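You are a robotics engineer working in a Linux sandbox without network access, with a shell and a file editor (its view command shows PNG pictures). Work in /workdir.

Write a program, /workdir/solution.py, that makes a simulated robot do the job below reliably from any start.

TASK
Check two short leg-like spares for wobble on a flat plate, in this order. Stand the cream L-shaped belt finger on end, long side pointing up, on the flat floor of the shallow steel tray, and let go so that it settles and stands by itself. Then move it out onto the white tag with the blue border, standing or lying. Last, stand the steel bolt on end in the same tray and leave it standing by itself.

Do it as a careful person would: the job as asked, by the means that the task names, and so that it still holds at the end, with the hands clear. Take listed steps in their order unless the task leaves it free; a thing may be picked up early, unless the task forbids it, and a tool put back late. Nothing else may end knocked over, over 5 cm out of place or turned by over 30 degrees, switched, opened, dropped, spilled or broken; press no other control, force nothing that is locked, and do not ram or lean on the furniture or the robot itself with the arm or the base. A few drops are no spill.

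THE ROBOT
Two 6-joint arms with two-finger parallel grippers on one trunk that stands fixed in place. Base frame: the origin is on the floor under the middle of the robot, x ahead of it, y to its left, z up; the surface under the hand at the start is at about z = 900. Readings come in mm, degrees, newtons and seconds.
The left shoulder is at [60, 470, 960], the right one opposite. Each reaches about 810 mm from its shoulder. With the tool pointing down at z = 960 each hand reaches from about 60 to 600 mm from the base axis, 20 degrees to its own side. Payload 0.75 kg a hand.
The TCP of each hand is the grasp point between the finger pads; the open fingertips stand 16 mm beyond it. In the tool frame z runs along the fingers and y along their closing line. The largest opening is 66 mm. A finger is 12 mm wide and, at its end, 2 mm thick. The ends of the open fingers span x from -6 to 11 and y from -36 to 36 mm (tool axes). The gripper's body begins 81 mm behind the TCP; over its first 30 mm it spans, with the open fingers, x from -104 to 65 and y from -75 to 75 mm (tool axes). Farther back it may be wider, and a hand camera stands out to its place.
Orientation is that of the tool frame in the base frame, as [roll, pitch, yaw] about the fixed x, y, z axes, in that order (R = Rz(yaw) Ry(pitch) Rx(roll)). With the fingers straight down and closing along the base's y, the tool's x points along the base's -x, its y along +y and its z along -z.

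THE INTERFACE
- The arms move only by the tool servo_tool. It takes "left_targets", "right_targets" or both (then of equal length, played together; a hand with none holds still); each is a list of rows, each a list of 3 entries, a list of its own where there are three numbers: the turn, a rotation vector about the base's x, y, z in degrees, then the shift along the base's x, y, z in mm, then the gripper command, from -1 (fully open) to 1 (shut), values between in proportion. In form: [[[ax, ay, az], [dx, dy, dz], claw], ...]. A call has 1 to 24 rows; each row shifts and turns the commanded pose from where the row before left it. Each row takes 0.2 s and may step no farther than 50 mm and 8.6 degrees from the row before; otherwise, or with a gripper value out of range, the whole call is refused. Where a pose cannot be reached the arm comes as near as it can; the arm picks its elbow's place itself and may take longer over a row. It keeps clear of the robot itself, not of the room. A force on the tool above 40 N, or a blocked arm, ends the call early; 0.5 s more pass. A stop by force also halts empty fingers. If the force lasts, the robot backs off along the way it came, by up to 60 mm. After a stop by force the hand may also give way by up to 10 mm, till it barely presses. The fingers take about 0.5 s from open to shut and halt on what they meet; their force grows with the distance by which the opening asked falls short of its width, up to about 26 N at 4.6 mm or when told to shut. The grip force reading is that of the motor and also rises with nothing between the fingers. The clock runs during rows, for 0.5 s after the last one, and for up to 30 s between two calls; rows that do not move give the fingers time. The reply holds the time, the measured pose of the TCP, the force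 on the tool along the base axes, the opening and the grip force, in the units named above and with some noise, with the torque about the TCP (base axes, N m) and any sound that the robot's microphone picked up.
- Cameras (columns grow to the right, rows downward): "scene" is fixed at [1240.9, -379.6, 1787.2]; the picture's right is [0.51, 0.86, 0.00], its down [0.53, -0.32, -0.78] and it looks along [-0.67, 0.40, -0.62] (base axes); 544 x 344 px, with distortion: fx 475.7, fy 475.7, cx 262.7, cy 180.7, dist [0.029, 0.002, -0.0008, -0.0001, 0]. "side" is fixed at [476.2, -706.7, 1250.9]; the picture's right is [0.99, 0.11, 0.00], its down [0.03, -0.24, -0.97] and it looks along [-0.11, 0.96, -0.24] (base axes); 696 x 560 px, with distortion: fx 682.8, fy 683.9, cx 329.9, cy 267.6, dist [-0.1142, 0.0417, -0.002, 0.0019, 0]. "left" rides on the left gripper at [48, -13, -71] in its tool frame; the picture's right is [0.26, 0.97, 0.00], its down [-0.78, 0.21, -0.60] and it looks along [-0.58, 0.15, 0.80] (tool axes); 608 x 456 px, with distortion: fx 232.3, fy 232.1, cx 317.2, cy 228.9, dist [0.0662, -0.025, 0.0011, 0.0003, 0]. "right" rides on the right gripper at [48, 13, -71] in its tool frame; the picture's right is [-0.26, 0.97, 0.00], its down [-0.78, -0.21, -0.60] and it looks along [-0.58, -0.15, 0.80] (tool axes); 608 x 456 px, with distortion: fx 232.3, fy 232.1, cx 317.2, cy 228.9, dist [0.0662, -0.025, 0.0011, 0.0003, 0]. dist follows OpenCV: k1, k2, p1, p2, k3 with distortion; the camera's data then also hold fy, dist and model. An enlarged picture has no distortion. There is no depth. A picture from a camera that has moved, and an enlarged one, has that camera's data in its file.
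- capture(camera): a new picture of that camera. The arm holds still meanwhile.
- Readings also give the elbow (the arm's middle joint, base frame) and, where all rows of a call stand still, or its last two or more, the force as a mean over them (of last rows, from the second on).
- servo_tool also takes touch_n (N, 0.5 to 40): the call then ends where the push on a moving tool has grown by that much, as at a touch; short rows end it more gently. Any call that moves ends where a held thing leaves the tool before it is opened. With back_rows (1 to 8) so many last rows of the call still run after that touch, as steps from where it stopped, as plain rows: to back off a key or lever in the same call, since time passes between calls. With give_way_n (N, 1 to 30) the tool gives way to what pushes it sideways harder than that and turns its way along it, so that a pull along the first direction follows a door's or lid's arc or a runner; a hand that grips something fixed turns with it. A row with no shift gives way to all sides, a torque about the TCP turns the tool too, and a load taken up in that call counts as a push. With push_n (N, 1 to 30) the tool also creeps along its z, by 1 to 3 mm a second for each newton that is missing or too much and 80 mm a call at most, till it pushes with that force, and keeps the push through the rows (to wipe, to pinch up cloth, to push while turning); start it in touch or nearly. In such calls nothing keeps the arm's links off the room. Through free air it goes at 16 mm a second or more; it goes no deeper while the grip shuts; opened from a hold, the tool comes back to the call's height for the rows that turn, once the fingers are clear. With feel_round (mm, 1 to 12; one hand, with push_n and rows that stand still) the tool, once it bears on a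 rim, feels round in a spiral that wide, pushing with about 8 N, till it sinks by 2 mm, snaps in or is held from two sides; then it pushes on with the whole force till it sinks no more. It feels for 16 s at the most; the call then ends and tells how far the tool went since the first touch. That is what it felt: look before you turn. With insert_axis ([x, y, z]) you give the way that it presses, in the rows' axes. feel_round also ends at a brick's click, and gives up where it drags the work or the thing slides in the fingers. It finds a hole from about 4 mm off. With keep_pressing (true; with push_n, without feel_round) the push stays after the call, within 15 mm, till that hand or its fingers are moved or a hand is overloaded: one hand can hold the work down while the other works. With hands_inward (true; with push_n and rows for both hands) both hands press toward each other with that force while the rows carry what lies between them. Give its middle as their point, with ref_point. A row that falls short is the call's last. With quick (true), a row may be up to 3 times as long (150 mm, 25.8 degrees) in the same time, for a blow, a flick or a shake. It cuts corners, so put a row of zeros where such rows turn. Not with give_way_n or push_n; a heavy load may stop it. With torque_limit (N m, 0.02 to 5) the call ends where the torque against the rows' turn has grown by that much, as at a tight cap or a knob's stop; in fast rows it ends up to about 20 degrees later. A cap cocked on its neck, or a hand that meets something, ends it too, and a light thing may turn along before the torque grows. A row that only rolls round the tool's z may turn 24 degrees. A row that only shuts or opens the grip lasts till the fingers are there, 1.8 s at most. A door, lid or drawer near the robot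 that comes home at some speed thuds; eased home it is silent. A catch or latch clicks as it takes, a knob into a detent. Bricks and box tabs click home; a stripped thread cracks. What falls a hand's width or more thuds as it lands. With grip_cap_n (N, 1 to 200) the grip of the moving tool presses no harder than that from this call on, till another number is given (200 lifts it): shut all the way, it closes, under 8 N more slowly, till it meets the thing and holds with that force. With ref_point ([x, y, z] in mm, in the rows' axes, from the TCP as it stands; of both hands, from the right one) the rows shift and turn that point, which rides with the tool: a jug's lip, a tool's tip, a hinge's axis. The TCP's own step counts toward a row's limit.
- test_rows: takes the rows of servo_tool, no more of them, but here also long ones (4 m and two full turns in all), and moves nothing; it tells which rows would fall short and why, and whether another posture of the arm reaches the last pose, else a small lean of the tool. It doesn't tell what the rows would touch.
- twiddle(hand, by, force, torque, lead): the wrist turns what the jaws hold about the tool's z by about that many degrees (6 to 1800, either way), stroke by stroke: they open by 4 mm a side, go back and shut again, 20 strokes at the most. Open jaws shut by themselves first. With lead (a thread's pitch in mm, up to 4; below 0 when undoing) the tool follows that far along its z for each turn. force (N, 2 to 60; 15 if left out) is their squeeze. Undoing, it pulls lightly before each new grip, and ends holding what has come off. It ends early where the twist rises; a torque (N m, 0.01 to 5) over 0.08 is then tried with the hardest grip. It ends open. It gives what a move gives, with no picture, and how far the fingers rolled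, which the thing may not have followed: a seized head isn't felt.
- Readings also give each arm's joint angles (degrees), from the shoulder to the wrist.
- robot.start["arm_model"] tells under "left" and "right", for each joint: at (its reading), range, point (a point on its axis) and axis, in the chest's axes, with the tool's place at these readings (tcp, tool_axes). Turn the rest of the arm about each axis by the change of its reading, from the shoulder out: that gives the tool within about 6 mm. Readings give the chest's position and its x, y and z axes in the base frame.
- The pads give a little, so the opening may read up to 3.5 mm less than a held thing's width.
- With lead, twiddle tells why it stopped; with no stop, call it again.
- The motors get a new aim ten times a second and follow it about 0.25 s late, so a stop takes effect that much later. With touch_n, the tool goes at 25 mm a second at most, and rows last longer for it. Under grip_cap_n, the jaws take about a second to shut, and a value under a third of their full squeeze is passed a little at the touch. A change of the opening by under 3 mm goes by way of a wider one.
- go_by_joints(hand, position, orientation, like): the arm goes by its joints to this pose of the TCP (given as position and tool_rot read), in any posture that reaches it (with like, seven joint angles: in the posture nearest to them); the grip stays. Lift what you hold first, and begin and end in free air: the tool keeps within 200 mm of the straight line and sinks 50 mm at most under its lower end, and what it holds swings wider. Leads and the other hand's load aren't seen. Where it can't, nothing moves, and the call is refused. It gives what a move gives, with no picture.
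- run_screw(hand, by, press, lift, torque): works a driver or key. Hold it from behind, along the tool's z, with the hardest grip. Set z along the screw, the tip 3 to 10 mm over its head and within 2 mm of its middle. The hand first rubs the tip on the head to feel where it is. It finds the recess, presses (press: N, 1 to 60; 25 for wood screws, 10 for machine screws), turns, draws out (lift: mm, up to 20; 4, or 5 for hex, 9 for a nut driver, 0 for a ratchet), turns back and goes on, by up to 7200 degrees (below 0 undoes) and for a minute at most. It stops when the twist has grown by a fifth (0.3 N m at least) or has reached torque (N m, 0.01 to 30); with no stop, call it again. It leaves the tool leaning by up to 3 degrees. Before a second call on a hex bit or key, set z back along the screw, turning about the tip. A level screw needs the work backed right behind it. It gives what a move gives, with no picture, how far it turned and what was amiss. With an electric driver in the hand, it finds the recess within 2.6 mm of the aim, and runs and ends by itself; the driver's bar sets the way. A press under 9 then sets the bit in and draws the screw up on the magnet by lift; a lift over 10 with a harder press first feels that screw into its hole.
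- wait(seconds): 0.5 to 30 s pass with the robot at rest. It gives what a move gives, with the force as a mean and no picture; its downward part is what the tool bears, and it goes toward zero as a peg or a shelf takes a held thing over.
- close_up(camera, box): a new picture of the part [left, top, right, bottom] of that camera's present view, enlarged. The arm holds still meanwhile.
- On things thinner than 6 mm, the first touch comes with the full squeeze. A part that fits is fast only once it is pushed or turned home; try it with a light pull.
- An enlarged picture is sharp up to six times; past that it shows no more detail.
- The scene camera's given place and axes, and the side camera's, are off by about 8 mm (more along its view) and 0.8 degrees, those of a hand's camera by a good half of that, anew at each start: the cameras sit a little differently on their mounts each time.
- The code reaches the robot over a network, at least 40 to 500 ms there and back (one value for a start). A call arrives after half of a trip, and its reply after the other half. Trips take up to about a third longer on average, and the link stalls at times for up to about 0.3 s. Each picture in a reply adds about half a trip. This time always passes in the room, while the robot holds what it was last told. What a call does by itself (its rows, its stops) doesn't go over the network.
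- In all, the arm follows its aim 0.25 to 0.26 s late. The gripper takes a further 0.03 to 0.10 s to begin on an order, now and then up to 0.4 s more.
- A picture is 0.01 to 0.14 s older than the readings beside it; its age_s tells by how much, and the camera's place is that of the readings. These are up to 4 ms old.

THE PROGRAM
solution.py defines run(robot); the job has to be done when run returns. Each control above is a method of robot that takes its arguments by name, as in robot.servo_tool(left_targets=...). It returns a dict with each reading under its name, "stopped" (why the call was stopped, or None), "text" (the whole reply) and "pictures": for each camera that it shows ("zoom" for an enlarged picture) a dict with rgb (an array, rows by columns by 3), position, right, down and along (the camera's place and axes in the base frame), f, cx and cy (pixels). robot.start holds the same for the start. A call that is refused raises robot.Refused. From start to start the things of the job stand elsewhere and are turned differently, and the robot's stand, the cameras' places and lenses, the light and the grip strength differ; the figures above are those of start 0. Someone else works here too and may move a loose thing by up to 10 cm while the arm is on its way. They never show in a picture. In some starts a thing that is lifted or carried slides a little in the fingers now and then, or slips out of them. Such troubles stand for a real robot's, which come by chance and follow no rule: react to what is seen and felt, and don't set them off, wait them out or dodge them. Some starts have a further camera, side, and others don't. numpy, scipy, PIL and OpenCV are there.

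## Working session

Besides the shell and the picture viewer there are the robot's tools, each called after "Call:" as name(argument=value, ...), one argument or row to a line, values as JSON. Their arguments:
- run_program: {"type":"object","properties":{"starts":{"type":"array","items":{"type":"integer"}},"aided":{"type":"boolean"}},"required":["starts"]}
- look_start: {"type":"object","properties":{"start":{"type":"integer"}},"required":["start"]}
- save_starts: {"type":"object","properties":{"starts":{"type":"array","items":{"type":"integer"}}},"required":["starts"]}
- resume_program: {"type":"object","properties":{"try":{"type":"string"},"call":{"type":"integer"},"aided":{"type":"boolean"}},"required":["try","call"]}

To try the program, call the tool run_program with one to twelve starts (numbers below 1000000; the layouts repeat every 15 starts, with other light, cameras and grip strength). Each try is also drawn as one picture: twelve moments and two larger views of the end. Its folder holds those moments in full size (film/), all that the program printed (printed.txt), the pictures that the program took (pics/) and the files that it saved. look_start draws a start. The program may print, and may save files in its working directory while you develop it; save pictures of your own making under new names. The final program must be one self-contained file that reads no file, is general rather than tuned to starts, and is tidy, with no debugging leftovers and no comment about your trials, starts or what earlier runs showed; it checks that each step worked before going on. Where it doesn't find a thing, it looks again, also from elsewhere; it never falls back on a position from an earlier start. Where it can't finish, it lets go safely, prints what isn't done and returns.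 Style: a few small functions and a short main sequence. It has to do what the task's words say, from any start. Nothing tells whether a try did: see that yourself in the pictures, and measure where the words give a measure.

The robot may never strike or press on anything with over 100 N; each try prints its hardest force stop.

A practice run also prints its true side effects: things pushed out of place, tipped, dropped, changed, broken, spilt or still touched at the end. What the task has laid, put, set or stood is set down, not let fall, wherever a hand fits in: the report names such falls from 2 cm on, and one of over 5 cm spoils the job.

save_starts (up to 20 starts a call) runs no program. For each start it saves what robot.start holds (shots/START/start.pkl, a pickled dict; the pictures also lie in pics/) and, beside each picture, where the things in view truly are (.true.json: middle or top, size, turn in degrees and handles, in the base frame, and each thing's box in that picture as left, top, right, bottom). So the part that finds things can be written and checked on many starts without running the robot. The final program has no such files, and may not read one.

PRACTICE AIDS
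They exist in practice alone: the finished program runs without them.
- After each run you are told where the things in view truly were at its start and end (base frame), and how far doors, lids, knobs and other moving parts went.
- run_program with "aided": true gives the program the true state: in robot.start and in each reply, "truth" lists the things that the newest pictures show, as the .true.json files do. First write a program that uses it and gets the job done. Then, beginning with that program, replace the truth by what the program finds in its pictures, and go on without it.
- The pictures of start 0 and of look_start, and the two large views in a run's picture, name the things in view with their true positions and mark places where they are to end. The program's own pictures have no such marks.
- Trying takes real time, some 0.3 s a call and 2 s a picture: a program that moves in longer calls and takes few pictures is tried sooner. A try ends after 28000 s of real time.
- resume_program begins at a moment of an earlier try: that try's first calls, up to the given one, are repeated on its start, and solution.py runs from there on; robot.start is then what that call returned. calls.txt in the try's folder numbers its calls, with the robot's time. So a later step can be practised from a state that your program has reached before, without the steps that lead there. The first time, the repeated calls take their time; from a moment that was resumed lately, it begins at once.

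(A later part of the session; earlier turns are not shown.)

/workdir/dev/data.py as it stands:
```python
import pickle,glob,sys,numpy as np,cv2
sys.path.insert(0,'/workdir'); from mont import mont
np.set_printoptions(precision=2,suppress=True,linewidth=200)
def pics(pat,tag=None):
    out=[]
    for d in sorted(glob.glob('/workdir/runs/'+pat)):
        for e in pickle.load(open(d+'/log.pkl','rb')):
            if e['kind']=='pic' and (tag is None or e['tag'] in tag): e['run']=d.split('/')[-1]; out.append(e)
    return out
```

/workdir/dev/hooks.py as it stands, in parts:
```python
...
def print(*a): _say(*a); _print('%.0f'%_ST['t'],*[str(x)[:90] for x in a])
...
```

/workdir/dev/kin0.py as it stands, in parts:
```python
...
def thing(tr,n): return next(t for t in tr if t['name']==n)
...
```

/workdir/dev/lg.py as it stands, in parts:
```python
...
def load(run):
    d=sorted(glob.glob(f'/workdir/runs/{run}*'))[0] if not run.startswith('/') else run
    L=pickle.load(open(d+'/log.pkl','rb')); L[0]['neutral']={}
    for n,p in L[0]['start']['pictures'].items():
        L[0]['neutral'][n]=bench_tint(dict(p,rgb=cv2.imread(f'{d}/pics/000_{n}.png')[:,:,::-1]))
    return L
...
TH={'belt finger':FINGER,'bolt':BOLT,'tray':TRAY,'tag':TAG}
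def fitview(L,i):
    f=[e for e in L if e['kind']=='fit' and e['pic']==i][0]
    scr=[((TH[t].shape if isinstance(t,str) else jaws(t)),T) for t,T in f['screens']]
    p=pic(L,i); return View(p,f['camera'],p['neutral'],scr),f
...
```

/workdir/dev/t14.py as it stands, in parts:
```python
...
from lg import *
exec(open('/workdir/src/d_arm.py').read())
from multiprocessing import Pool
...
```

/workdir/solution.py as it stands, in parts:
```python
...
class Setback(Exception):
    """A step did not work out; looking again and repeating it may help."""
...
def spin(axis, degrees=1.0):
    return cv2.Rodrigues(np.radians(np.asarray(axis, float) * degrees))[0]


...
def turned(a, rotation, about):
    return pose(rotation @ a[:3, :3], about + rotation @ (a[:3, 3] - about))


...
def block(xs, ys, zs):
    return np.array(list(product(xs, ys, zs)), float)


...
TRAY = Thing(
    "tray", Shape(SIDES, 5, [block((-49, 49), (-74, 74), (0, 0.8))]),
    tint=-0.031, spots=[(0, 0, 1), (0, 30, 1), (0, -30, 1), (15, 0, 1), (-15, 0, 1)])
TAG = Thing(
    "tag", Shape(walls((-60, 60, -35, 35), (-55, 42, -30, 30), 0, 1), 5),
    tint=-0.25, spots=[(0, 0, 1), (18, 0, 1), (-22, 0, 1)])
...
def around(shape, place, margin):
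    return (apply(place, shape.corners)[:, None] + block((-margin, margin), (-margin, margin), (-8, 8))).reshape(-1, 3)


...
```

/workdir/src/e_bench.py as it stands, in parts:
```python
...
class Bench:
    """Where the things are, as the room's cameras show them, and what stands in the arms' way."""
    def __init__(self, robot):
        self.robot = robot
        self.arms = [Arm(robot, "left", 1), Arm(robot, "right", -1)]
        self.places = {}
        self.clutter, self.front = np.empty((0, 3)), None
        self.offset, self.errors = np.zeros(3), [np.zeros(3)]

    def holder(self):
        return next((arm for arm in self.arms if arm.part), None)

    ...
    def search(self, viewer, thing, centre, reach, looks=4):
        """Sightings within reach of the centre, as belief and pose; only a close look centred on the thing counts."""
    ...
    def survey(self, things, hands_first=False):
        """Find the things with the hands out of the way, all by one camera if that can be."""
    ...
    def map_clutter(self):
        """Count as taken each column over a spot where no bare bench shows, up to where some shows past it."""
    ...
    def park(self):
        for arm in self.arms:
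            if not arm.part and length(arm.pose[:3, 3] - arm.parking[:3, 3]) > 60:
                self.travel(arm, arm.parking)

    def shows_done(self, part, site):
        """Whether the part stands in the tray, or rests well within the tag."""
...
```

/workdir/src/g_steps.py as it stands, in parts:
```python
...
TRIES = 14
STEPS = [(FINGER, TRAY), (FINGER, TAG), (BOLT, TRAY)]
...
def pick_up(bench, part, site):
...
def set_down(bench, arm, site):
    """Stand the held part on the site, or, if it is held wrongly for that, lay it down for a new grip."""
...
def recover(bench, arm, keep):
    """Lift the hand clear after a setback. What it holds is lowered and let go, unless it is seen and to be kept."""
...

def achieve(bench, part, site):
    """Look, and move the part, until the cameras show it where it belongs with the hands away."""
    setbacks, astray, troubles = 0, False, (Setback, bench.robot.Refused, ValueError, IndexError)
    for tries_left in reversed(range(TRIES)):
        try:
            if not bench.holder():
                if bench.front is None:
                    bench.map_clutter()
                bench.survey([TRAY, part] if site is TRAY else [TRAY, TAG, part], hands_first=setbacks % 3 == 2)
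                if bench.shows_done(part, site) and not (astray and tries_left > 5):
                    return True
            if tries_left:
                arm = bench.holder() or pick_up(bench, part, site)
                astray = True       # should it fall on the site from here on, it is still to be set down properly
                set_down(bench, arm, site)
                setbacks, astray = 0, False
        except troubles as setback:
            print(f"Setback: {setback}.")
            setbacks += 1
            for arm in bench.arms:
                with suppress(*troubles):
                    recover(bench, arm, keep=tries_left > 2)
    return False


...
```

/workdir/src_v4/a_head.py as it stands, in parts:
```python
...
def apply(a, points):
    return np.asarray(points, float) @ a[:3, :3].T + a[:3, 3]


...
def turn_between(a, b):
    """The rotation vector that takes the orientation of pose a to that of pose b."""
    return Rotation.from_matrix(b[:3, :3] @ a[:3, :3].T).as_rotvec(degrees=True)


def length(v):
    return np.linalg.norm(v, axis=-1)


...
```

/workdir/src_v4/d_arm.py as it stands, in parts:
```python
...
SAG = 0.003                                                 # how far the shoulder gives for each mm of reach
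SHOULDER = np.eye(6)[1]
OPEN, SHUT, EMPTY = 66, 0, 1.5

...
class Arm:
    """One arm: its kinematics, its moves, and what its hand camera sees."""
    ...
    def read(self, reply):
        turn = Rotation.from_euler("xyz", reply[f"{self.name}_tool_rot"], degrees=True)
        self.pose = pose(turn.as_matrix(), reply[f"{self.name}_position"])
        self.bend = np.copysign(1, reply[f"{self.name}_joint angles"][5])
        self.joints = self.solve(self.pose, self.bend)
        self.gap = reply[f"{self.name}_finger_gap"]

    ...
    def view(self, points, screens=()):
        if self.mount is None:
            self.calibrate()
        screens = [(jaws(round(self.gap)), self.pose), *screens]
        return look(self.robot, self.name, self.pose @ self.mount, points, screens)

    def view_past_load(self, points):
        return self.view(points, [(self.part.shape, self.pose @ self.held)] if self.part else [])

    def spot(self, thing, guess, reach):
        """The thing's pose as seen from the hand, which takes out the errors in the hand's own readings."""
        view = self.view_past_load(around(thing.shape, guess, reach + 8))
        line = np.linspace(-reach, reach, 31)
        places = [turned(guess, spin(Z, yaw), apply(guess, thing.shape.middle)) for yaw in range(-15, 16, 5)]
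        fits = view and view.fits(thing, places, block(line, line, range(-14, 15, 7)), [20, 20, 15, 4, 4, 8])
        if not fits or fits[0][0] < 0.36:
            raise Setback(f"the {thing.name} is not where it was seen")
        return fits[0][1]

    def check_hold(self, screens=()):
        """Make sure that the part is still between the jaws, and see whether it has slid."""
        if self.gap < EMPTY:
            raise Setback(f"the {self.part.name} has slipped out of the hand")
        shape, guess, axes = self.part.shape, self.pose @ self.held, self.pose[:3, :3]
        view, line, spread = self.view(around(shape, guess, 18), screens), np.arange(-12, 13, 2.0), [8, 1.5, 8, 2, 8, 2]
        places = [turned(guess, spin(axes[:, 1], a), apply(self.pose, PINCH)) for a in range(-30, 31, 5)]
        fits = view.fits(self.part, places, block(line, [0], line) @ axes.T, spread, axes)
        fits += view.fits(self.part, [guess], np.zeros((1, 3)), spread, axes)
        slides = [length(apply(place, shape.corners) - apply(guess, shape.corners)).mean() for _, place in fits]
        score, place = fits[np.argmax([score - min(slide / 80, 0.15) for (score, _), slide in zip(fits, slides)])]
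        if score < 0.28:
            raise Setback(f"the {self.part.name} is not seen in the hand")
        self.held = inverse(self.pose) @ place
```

View /workdir/m.png

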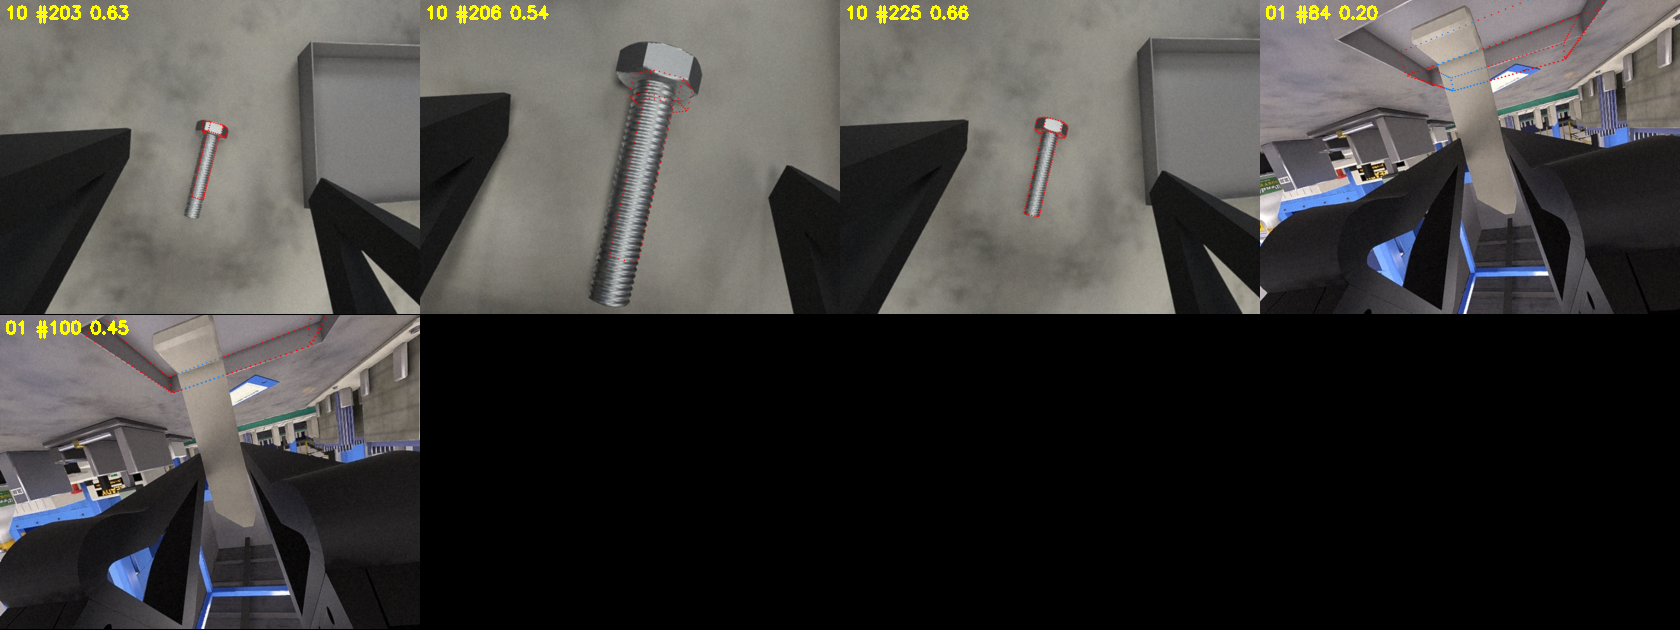

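```bash
cd /workdir && cat dev/lg.py && cat > dev/t27.py <<'EOF'
import re,glob,numpy as np,collections
rows=collections.defaultdict(list)
for f in sorted(glob.glob('/workdir/runs/0[12]*/trace.txt')):
    run=f.split('/')[-2]
    if int(run[:3])<14: continue
    last=None
    for l in open(f):
        m=re.search(r'fit #(\d+) (.*?) reach (\d+) ([\d.]+)',l)
        if m: last=m.groups()
        m=re.search(r'spot (.*?) moved \[(.*?)\] \[(.*?)\]',l)
        if m:
            d=np.array(m.group(2).split(),float); r=np.array(m.group(3).split(),float)
            rows[(m.group(1),int(last[2])>20)].append((d,r,float(last[3]),run,last[0]))
for k,v in rows.items():
    z=np.array([x[0][2] for x in v]); s=np.array([x[2] for x in v])
    print(k,len(v),'dz pct',np.percentile(z,[0,1,5,50,95,99,100]).round(1),'score',np.percentile(s,[0,5,50]).round(2))
    for x in sorted(v,key=lambda x:-abs(x[0][2]))[:6]: print('    ',x[0],x[1],x[2],x[3],x[4])
EOF
python3 dev/t27.py
```

```text
import sys; sys.path.insert(0,'/workdir/dev')
from vis import *
def load(run):
    d=sorted(glob.glob(f'/workdir/runs/{run}*'))[0] if not run.startswith('/') else run
    L=pickle.load(open(d+'/log.pkl','rb')); L[0]['neutral']={}
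    for n,p in L[0]['start']['pictures'].items():
        L[0]['neutral'][n]=bench_tint(dict(p,rgb=cv2.imread(f'{d}/pics/000_{n}.png')[:,:,::-1]))
    return L
def pic(L,i):
    p=dict(L[i]['pic']); p['rgb']=cv2.imdecode(p['rgb'],cv2.IMREAD_UNCHANGED); p['neutral']=L[0]['neutral'][L[i]['args']['camera']]; return p
TH={'belt finger':FINGER,'bolt':BOLT,'tray':TRAY,'tag':TAG}
def fitview(L,i):
    f=[e for e in L if e['kind']=='fit' and e['pic']==i][0]
    scr=[((TH[t].shape if isinstance(t,str) else jaws(t)),T) for t,T in f['screens']]
    p=pic(L,i); return View(p,f['camera'],p['neutral'],scr),f
if __name__=='__main__':
    L=load(sys.argv[1]); ims=[];lab=[]
    for a in sys.argv[2:]:
        i=int(a.rstrip('r'))
        if a.endswith('r'): ims.append(pic(L,i)['rgb'][:,:,::-1].copy()); lab.append(a); continue
        v,f=fitview(L,i)
        sh=TH[f['thing']].shape if f['thing'] in TH else jaws(66)
        ims.append(draw(v,[(sh,f['fits'][0][1])],1.5)); lab.append('%d %s %.2f'%(i,f['thing'],f['fits'][0][0]))
    import os
    mont(ims,'/workdir/m.png',int(os.environ.get('C',3)),int(os.environ.get('W',544)),int(os.environ.get('H',360)),lab)
('belt finger', True) 193 dz pct [-11.6  -9.1  -7.    1.    9.5  11.1  14.7] score [0.43 0.54 0.65]
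     [ 2.6 15.  14.7] [-1.6 -0.8  3.3] 0.73 021_start160 297
     [-0.9 18.1 13.9] [-3.  -4.   2.9] 0.69 023_start205 103
     [-11.2  -4.6 -11.6] [-1.7  0.2 -1.4] 0.65 015_start66 152
     [-3.2  3.9 10.9] [-4.8 -3.3  1.6] 0.59 021_start160 384
     [ 0.  -3.3 10.8] [ 1.  -1.3  2.1] 0.68 014_start45 99
     [-6.3  9.3 10.3] [ 2.6 -1.4  2.3] 0.64 018_start141 268
('belt finger', False) 172 dz pct [-4.8 -3.5 -2.7  0.1  2.4  4.1  4.5] score [0.45 0.58 0.68]
     [-2.9 -1.3 -4.8] [-5.4 -4.   2.8] 0.64 021_start160 341
     [-0.1 -0.8  4.5] [ 0.5 -0.6 -0.8] 0.71 021_start155 96
     [2.2 3.6 4.1] [-5.7  1.4  2.3] 0.63 017_start125 160
     [0.  3.4 4.1] [-6.  -3.8  2.8] 0.69 021_start160 246
     [-2.  -5.4 -3.9] [-0.6  6.1 -6.1] 0.73 017_start122 172
     [ 0.1 -0.3  3.5] [ 1.5 -1.9  1. ] 0.7 020_start153 46
('tray', True) 86 dz pct [-14.9 -12.9 -10.3   3.8  10.4  14.4  14.7] score [0.45 0.57 0.71]
     [ -5.   -0.4 -14.9] [-1.4 -2.6  2. ] 0.81 015_start68 166
     [ 2.2 14.1 14.7] [-2.9 -4.   2.7] 0.56 021_start160 538
     [ 0.6 14.4 14.3] [-2.  -4.4  3.7] 0.55 021_start160 264
     [ -4.2  12.4 -12.5] [-2.2  0.9  3.6] 0.67 020_start154 72
     [ 2.7  7.5 12.2] [-2.3 -3.5  2.6] 0.68 023_start205 225
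     [ 1.2 21.9 12. ] [-1.8 -3.7  4. ] 0.74 023_start205 70
('tag', True) 43 dz pct [-8.5 -8.5 -8.5  1.4  8.1  8.4  8.4] score [0.51 0.68 0.75]
     [-5.3  2.7 -8.5] [-1.   1.4  1. ] 0.77 014_start57 112
     [-11.    2.2  -8.5] [-0.5 -0.3  3.1] 0.73 023_start158 133
     [-3.4  1.1 -8.5] [-2.1  0.9  0.3] 0.81 023_start207 138
     [6.7 5.1 8.4] [ 1.7 -0.8  0.2] 0.79 017_start122 317
     [ 3.7  5.1 -8.4] [-2.3  2.1 -0.4] 0.7 018_start147 316
     [ 0.2 -2.4  8.3] [ 0.7 -1.5  1.2] 0.8 020_start150 510
('bolt', True) 135 dz pct [-48.9 -20.4 -10.7  -2.    3.1   6.7  11.2] score [0.39 0.47 0.64]
     [  8.6  -1.8 -48.9] [ 0.1 -2.  -0.4] 0.63 023_start210 203
     [ 21.6   9.2 -23.2] [-2.   3.2 -1.1] 0.39 018_start147 543
     [ -8.8  -7.8 -14.9] [-1.2 -3.2  3.9] 0.75 023_start158 211
     [ -0.7   0.3 -11.6] [-1.9 -1.8  5. ] 0.72 023_start203 247
     [-16.8   6.3 -11.3] [ 0.   0.2 -0.3] 0.55 015_start66 399
     [ -3.6 -20.   11.2] [-2.4 -1.4 -0.8] 0.64 014_start48 184
('bolt', False) 126 dz pct [-8.5 -6.4 -4.5  0.   4.2  7.7 14. ] score [0.44 0.51 0.65]
     [-4.3 -4.6 14. ] [-3.2  2.5 -0.6] 0.54 023_start210 206
     [-0.1  2.6 -8.5] [3.4 2.8 1.7] 0.65 020_start152 449
     [5.5 3.  8. ] [-4.9  2.1 -3.6] 0.44 018_start147 546
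     [-3.5 -0.7  6.8] [-0.9  4.2  2.6] 0.5 014_start53 150
     [ 2.4  4.5 -6.7] [-1.5  4.2  1.2] 0.69 014_start57 190
     [-2.6 -2.6  5.8] [-1.1 -1.2  0.7] 0.64 020_start150 618
```

```bash
cd /workdir && cat dev/vis.py | head -30; cat > dev/t28.py <<'EOF'
import sys; sys.path.insert(0,'/workdir/dev')
from lg import *
np.set_printoptions(precision=1,suppress=True,linewidth=200)
for a in sys.argv[1:]:
    run,i=a.split(':'); L=load(run); v,f=fitview(L,int(i)); th=TH[f['thing']]
    fits=v.fits(th,f['places'],f['shifts'],*f['args'][0])
    g=f['places'][3]
    print(a)
    seen=[]
    for s,p in fits:
        d=apply(p,th.shape.middle)-apply(g,th.shape.middle)
        if all(length(d-e)>2 for e in seen) and s>0.25: seen.append(d); print('  %.2f'%s,d,turn_between(g,p))
EOF
python3 dev/t28.py 023_start210:203 023_start210:206 023_start210:225 018_start147:543 018_start147:546 023_start158:211
```

```text
import sys; sys.path.insert(0,'/workdir/dev')
from data import *
import time,json
for _f in ('a_head','b_shapes','c_view'): exec(open(f'/workdir/src/{_f}.py').read())
def mkview(p,screens=()):
    if 'dist' in p:
        K=np.array([[p['f'],0,p['cx']],[0,p['fy'],p['cy']],[0,0,1]]); K2=K.copy(); K2[1,1]=p['f']
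        p=dict(p,rgb=cv2.undistort(p['rgb'],K,np.array(p['dist']),None,K2))
    return View(p,camera_pose(p),0,screens)
def draw(v,items,up=1,crop=None):
    im=cv2.resize(v.picture['rgb'][:,:,::-1],None,fx=up,fy=up,interpolation=cv2.INTER_CUBIC); allp=[]
    for k,(sh,T) in enumerate(items):
        P,_,_=sh.edges(apply(inverse(T),v.eye)); P=apply(T,P); s=v.shows(P); uv=(v.project(P)+.5)*up-.5
        for (u,w),ok in zip(uv,s):
            if abs(u)<5000 and abs(w)<5000: cv2.circle(im,(int(u*16),int(w*16)),14,[(0,0,255),(0,200,0),(255,0,255),(0,160,255)][k%4] if ok else (255,128,0),-1,cv2.LINE_AA,4)
        allp.append(uv[s])
    if crop:
        a=np.vstack(allp); lo=np.maximum(a.min(0)-crop,0).astype(int); hi=(a.max(0)+crop).astype(int); im=im[lo[1]:hi[1],lo[0]:hi[0]]
    return im
NAMES={'belt finger':'spare belt finger','bolt':'bolt','tray':'weighing tray','tag':'batch tag'}
def truth0(run):
    s=int(run.split('start')[-1])%15; d={}
    for f in glob.glob(f'/workdir/shots/{s}/pics/*.true.json'):
        for t in json.load(open(f))['things']: d[t['name']]=t
    return d
023_start210:203
  0.63 [  8.6  -1.8 -48.9] [ 0.1 -2.  -0.4]
  0.63 [-2.6  5.9 -4.6] [ 0.1  2.9 -0.4]
  0.56 [  8.8   1.1 -46. ] [-2.2 -3.7  0. ]
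  0.54 [  5.4   1.5 -34.7] [-1.6 -2.4 -3.6]
  0.38 [  1.3   3.  -19.4] [ 0.8 -0.6  3.5]
023_start210:206
  0.54 [-4.3 -4.6 14. ] [-3.2  2.5 -0.6]
  0.50 [-4.1 -5.2 10.6] [-3.9 -1.2 -0. ]
  0.50 [-7.3 -3.6 14.6] [-4.4 -0.3 -0.3]
  0.45 [-4.7 -5.3  8.6] [-3.2  3.5 -0.5]
  0.44 [-2.5 -5.2  7.5] [-7.1 -2.  -3.3]
  0.42 [-5.5 -5.1 -2.4] [-2.5 -1.3 -1.9]
  0.42 [-5.2 -2.5 23.4] [ 1.4  1.5 -0.4]
  0.41 [-1.6 -5.7 12.9] [-0.2 -3.9  0.5]
  0.41 [ 1.8 -5.4 17.2] [-1.7  1.9 -5.8]
  0.40 [-0.8 -6.3  3.5] [ 0.8 -1.8 -3.9]
  0.39 [-3.6 -6.5 -6.6] [-3.8  3.1 -2.7]
  0.39 [-4.1 -1.6 14.6] [ 1.7  3.6 -0.9]
  0.37 [-11.6  -2.7  -1.2] [2.1 1.9 4.8]
  0.34 [ 4.4 -5.9 12.9] [-0.2  2.4 -8.3]
  0.33 [ 3.6 -8.6 -6.6] [-0.7 -0.3 -9.7]
  0.30 [-0.2 -7.1  1.2] [-1.9 -2.4  8.9]
  0.29 [ 1.8 -8.2 -4.3] [-4.  -4.9  8.4]
  0.29 [  4.8 -10.2 -12.4] [-1.8 -2.7  9.3]
  0.28 [ 3.2 -2.9 17.6] [ -0.3   0.2 -11.7]
023_start210:225
  0.66 [-2.8  5.2 -4.9] [ 0.6  2.5 -0.2]
  0.61 [-1.6  4.7 -7.6] [-0.8 -3.6  0.2]
  0.56 [  6.6   0.6 -39.7] [ 2.2 -6.2  5.1]
  0.48 [  4.5   1.4 -32.4] [-0.8 -2.4 -3.2]
  0.27 [-2.6  7.2 -4.4] [-0.5  0.4 -0.3]
018_start147:543
  0.39 [ 21.6   9.2 -23.2] [-2.   3.2 -1.1]
  0.39 [ 22.6   9.4 -25. ] [-2.5  3.2 -1.2]
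  0.37 [ 16.7   7.4 -13.6] [-0.4  2.  -1.2]
  0.36 [ 23.7   8.1 -23.8] [-3.1  2.1 -1.2]
  0.31 [ 34.2  19.5 -30.1] [ 1.2 -2.7 -0.4]
  0.26 [13.1  5.5 -5.3] [-0.1 -0.4 -2.4]
  0.26 [ 44.2  27.5 -35.9] [ 2.3  0.3 -5.7]
  0.25 [ 28.8  17.7 -20.1] [ 3.  -0.7 -5.8]
018_start147:546
  0.44 [5.5 3.  8. ] [-4.9  2.1 -3.6]
  0.43 [ 4.3  2.6 10.4] [-3.5  1.5 -3.8]
  0.43 [-0.4  2.1 16.7] [ 0.2  2.9 -4.6]
  0.41 [6.6 3.4 6. ] [ 1.4  7.6 -3. ]
  0.38 [2.9 4.  9.6] [-1.4  5.1 -3.8]
  0.30 [12.4  7.8  3.2] [ 2.5  0.6 -2.4]
  0.30 [4.8 4.3 6.6] [-2.1  2.8 -7.2]
  0.29 [15.4  9.2 -1.9] [-1.1 -0.9 -2.9]
  0.28 [17.9 15.7  5.1] [ -1.3  -2.  -13.1]
  0.27 [ 4.7  7.6 15.5] [-3.2  1.7 -7.3]
  0.26 [16.6 14.2  8.9] [2.1 0.7 3. ]
  0.25 [ 2.5  6.6 16. ] [-1.3  0.2 -9.6]
023_start158:211
  0.75 [ -8.8  -7.8 -14.9] [-1.2 -3.2  3.9]
  0.57 [ -8.6 -12.3 -15.4] [ 6.2 -1.5  4.9]
  0.41 [ -8.3  -9.6 -19.1] [3.9 0.7 2.6]
  0.36 [ -9.1   2.3 -16.4] [-0.8  0.8  4.2]
  0.36 [ -9.1   4.5 -16.9] [-2.7  1.4  4. ]
```

```bash
cd /workdir && cp -r src src_v5 && python3 - <<'EOF'
p='src/d_arm.py'; s=open(p).read()
old=s[s.index("        view = self.view_past_load(around(thing.shape, guess, reach + 8))"):s.index("    def check_hold")]
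new='''        view = self.view_past_load(around(thing.shape, guess, reach + 8))
        middle, line = apply(guess, thing.shape.middle), np.linspace(-reach, reach, 31)
        places = [turned(guess, spin(Z, yaw), middle) for yaw in range(-15, 16, 5)]
        shifts = block(line, line, range(-14, 15, 7))
        for score, place in view.fits(thing, places, shifts, [20, 20, 15, 4, 4, 8]) if view else []:
            if score > 0.36 and abs(apply(place, thing.shape.middle)[2] - middle[2]) < HEIGHT_ERROR:
                return place
        raise Setback(f"the {thing.name} is not where it was seen")

'''
s=s.replace(old,new)
s=s.replace('''SHOULDER = np.eye(6)[1]
''','''HEIGHT_ERROR = 20                                           # the most by which a hand's reading of its height is off
SHOULDER = np.eye(6)[1]
''')
open(p,'w').write(s)

p='src/g_steps.py'; s=open(p).read()
old=s[s.index("def achieve("):]
new='''def recover_arms(bench, keep):
    for arm in bench.arms:
        with suppress(*bench.troubles):
            recover(bench, arm, keep)


def achieve(bench, part, site):
    """Look, and move the part, until the cameras show it where it belongs with the hands away."""
    setbacks, astray = 0, False
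    for tries_left in reversed(range(TRIES)):
        try:
            if not bench.holder():
                if bench.front is None:
                    bench.map_clutter()
                bench.survey([TRAY, part] if site is TRAY else [TRAY, TAG, part], hands_first=setbacks % 3 == 2)
                if bench.shows_done(part, site) and not (astray and tries_left > 5):
                    return True
            if tries_left:
                arm = bench.holder() or pick_up(bench, part, site)
                astray = True       # should it fall on the site from here on, it is still to be set down properly
                set_down(bench, arm, site)
                setbacks, astray = 0, False
        except bench.troubles as setback:
            print(f"Setback: {setback}.")
            setbacks += 1
            recover_arms(bench, keep=tries_left > 2)
    return False


def give_up(bench, undone):
    recover_arms(bench, keep=False)
    with suppress(*bench.troubles):
        bench.park()
    for part, site in undone:
        print(f"Not done: putting the {part.name} on the {site.name}.")


def run(robot):
    bench = Bench(robot)
    for number, (part, site) in enumerate(STEPS + STEPS[1:]):       # the second round sees that it all still holds
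        if not achieve(bench, part, site):
            return give_up(bench, STEPS[number:] or [(part, site)])
    print("Done.")
'''
s=s.replace(old,new); open(p,'w').write(s)

p='src/e_bench.py'; s=open(p).read()
s=s.replace('''        self.robot = robot
        self.arms''','''        self.robot, self.troubles = robot, (Setback, robot.Refused, ValueError, IndexError)
        self.arms''')
open(p,'w').write(s)
EOF
./build.sh final; awk 'length>120' solution.py; python3 -m pyflakes solution.py 2>&1 | head; python3 - <<'EOF'
import ast,re
src=open('/workdir/solution.py').read()
tree=ast.parse(src)
names=set()
for n in ast.walk(tree):
    if isinstance(n,(ast.FunctionDef,ast.ClassDef)): names.add(n.name)
    if isinstance(n,ast.alias): names.add(n.asname or n.name)
for n in tree.body:
    if isinstance(n,ast.Assign):
        for t in ast.walk(n.targets[0]):
            if isinstance(t,ast.Name): names.add(t.id)
print('unused:',[n for n in names if len(re.findall(r'\b%s\b'%n,src))<2])
EOF
cat > dev/t29.py <<'EOF'
# replay logged hand looks through the new rule
import sys; sys.path.insert(0,'/workdir/dev')
from lg import *
exec(open('/workdir/src/d_arm.py').read())
np.set_printoptions(precision=1,suppress=True,linewidth=200)
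for a in sys.argv[1:]:
    run,i=a.split(':'); L=load(run); v,f=fitview(L,int(i)); th=TH[f['thing']]; g=f['places'][3]
    arm=Arm.__new__(Arm); arm.view_past_load=lambda p:v
    try: r=arm.spot(th,g,int(np.abs(f['shifts'][:,0]).max())); print(a,th.name,apply(r,th.shape.middle)-apply(g,th.shape.middle))
    except Setback as e: print(a,e)
EOF
python3 dev/t29.py 023_start210:203 023_start210:225 018_start147:543 023_start158:211 021_start160:297 015_start68:166 023_start201:84
```

```text
1085 solution.py
python3.13: No module named pyflakes
unused: []
023_start210:203 bolt [-2.6  5.9 -4.6]
023_start210:225 bolt [-2.8  5.2 -4.9]
018_start147:543 bolt [ 16.7   7.4 -13.6]
023_start158:211 bolt [ -8.8  -7.8 -14.9]
021_start160:297 belt finger [ 2.6 15.  14.7]
015_start68:166 tray [ -5.   -0.4 -14.9]
023_start201:84 the tray is not where it was seen
```

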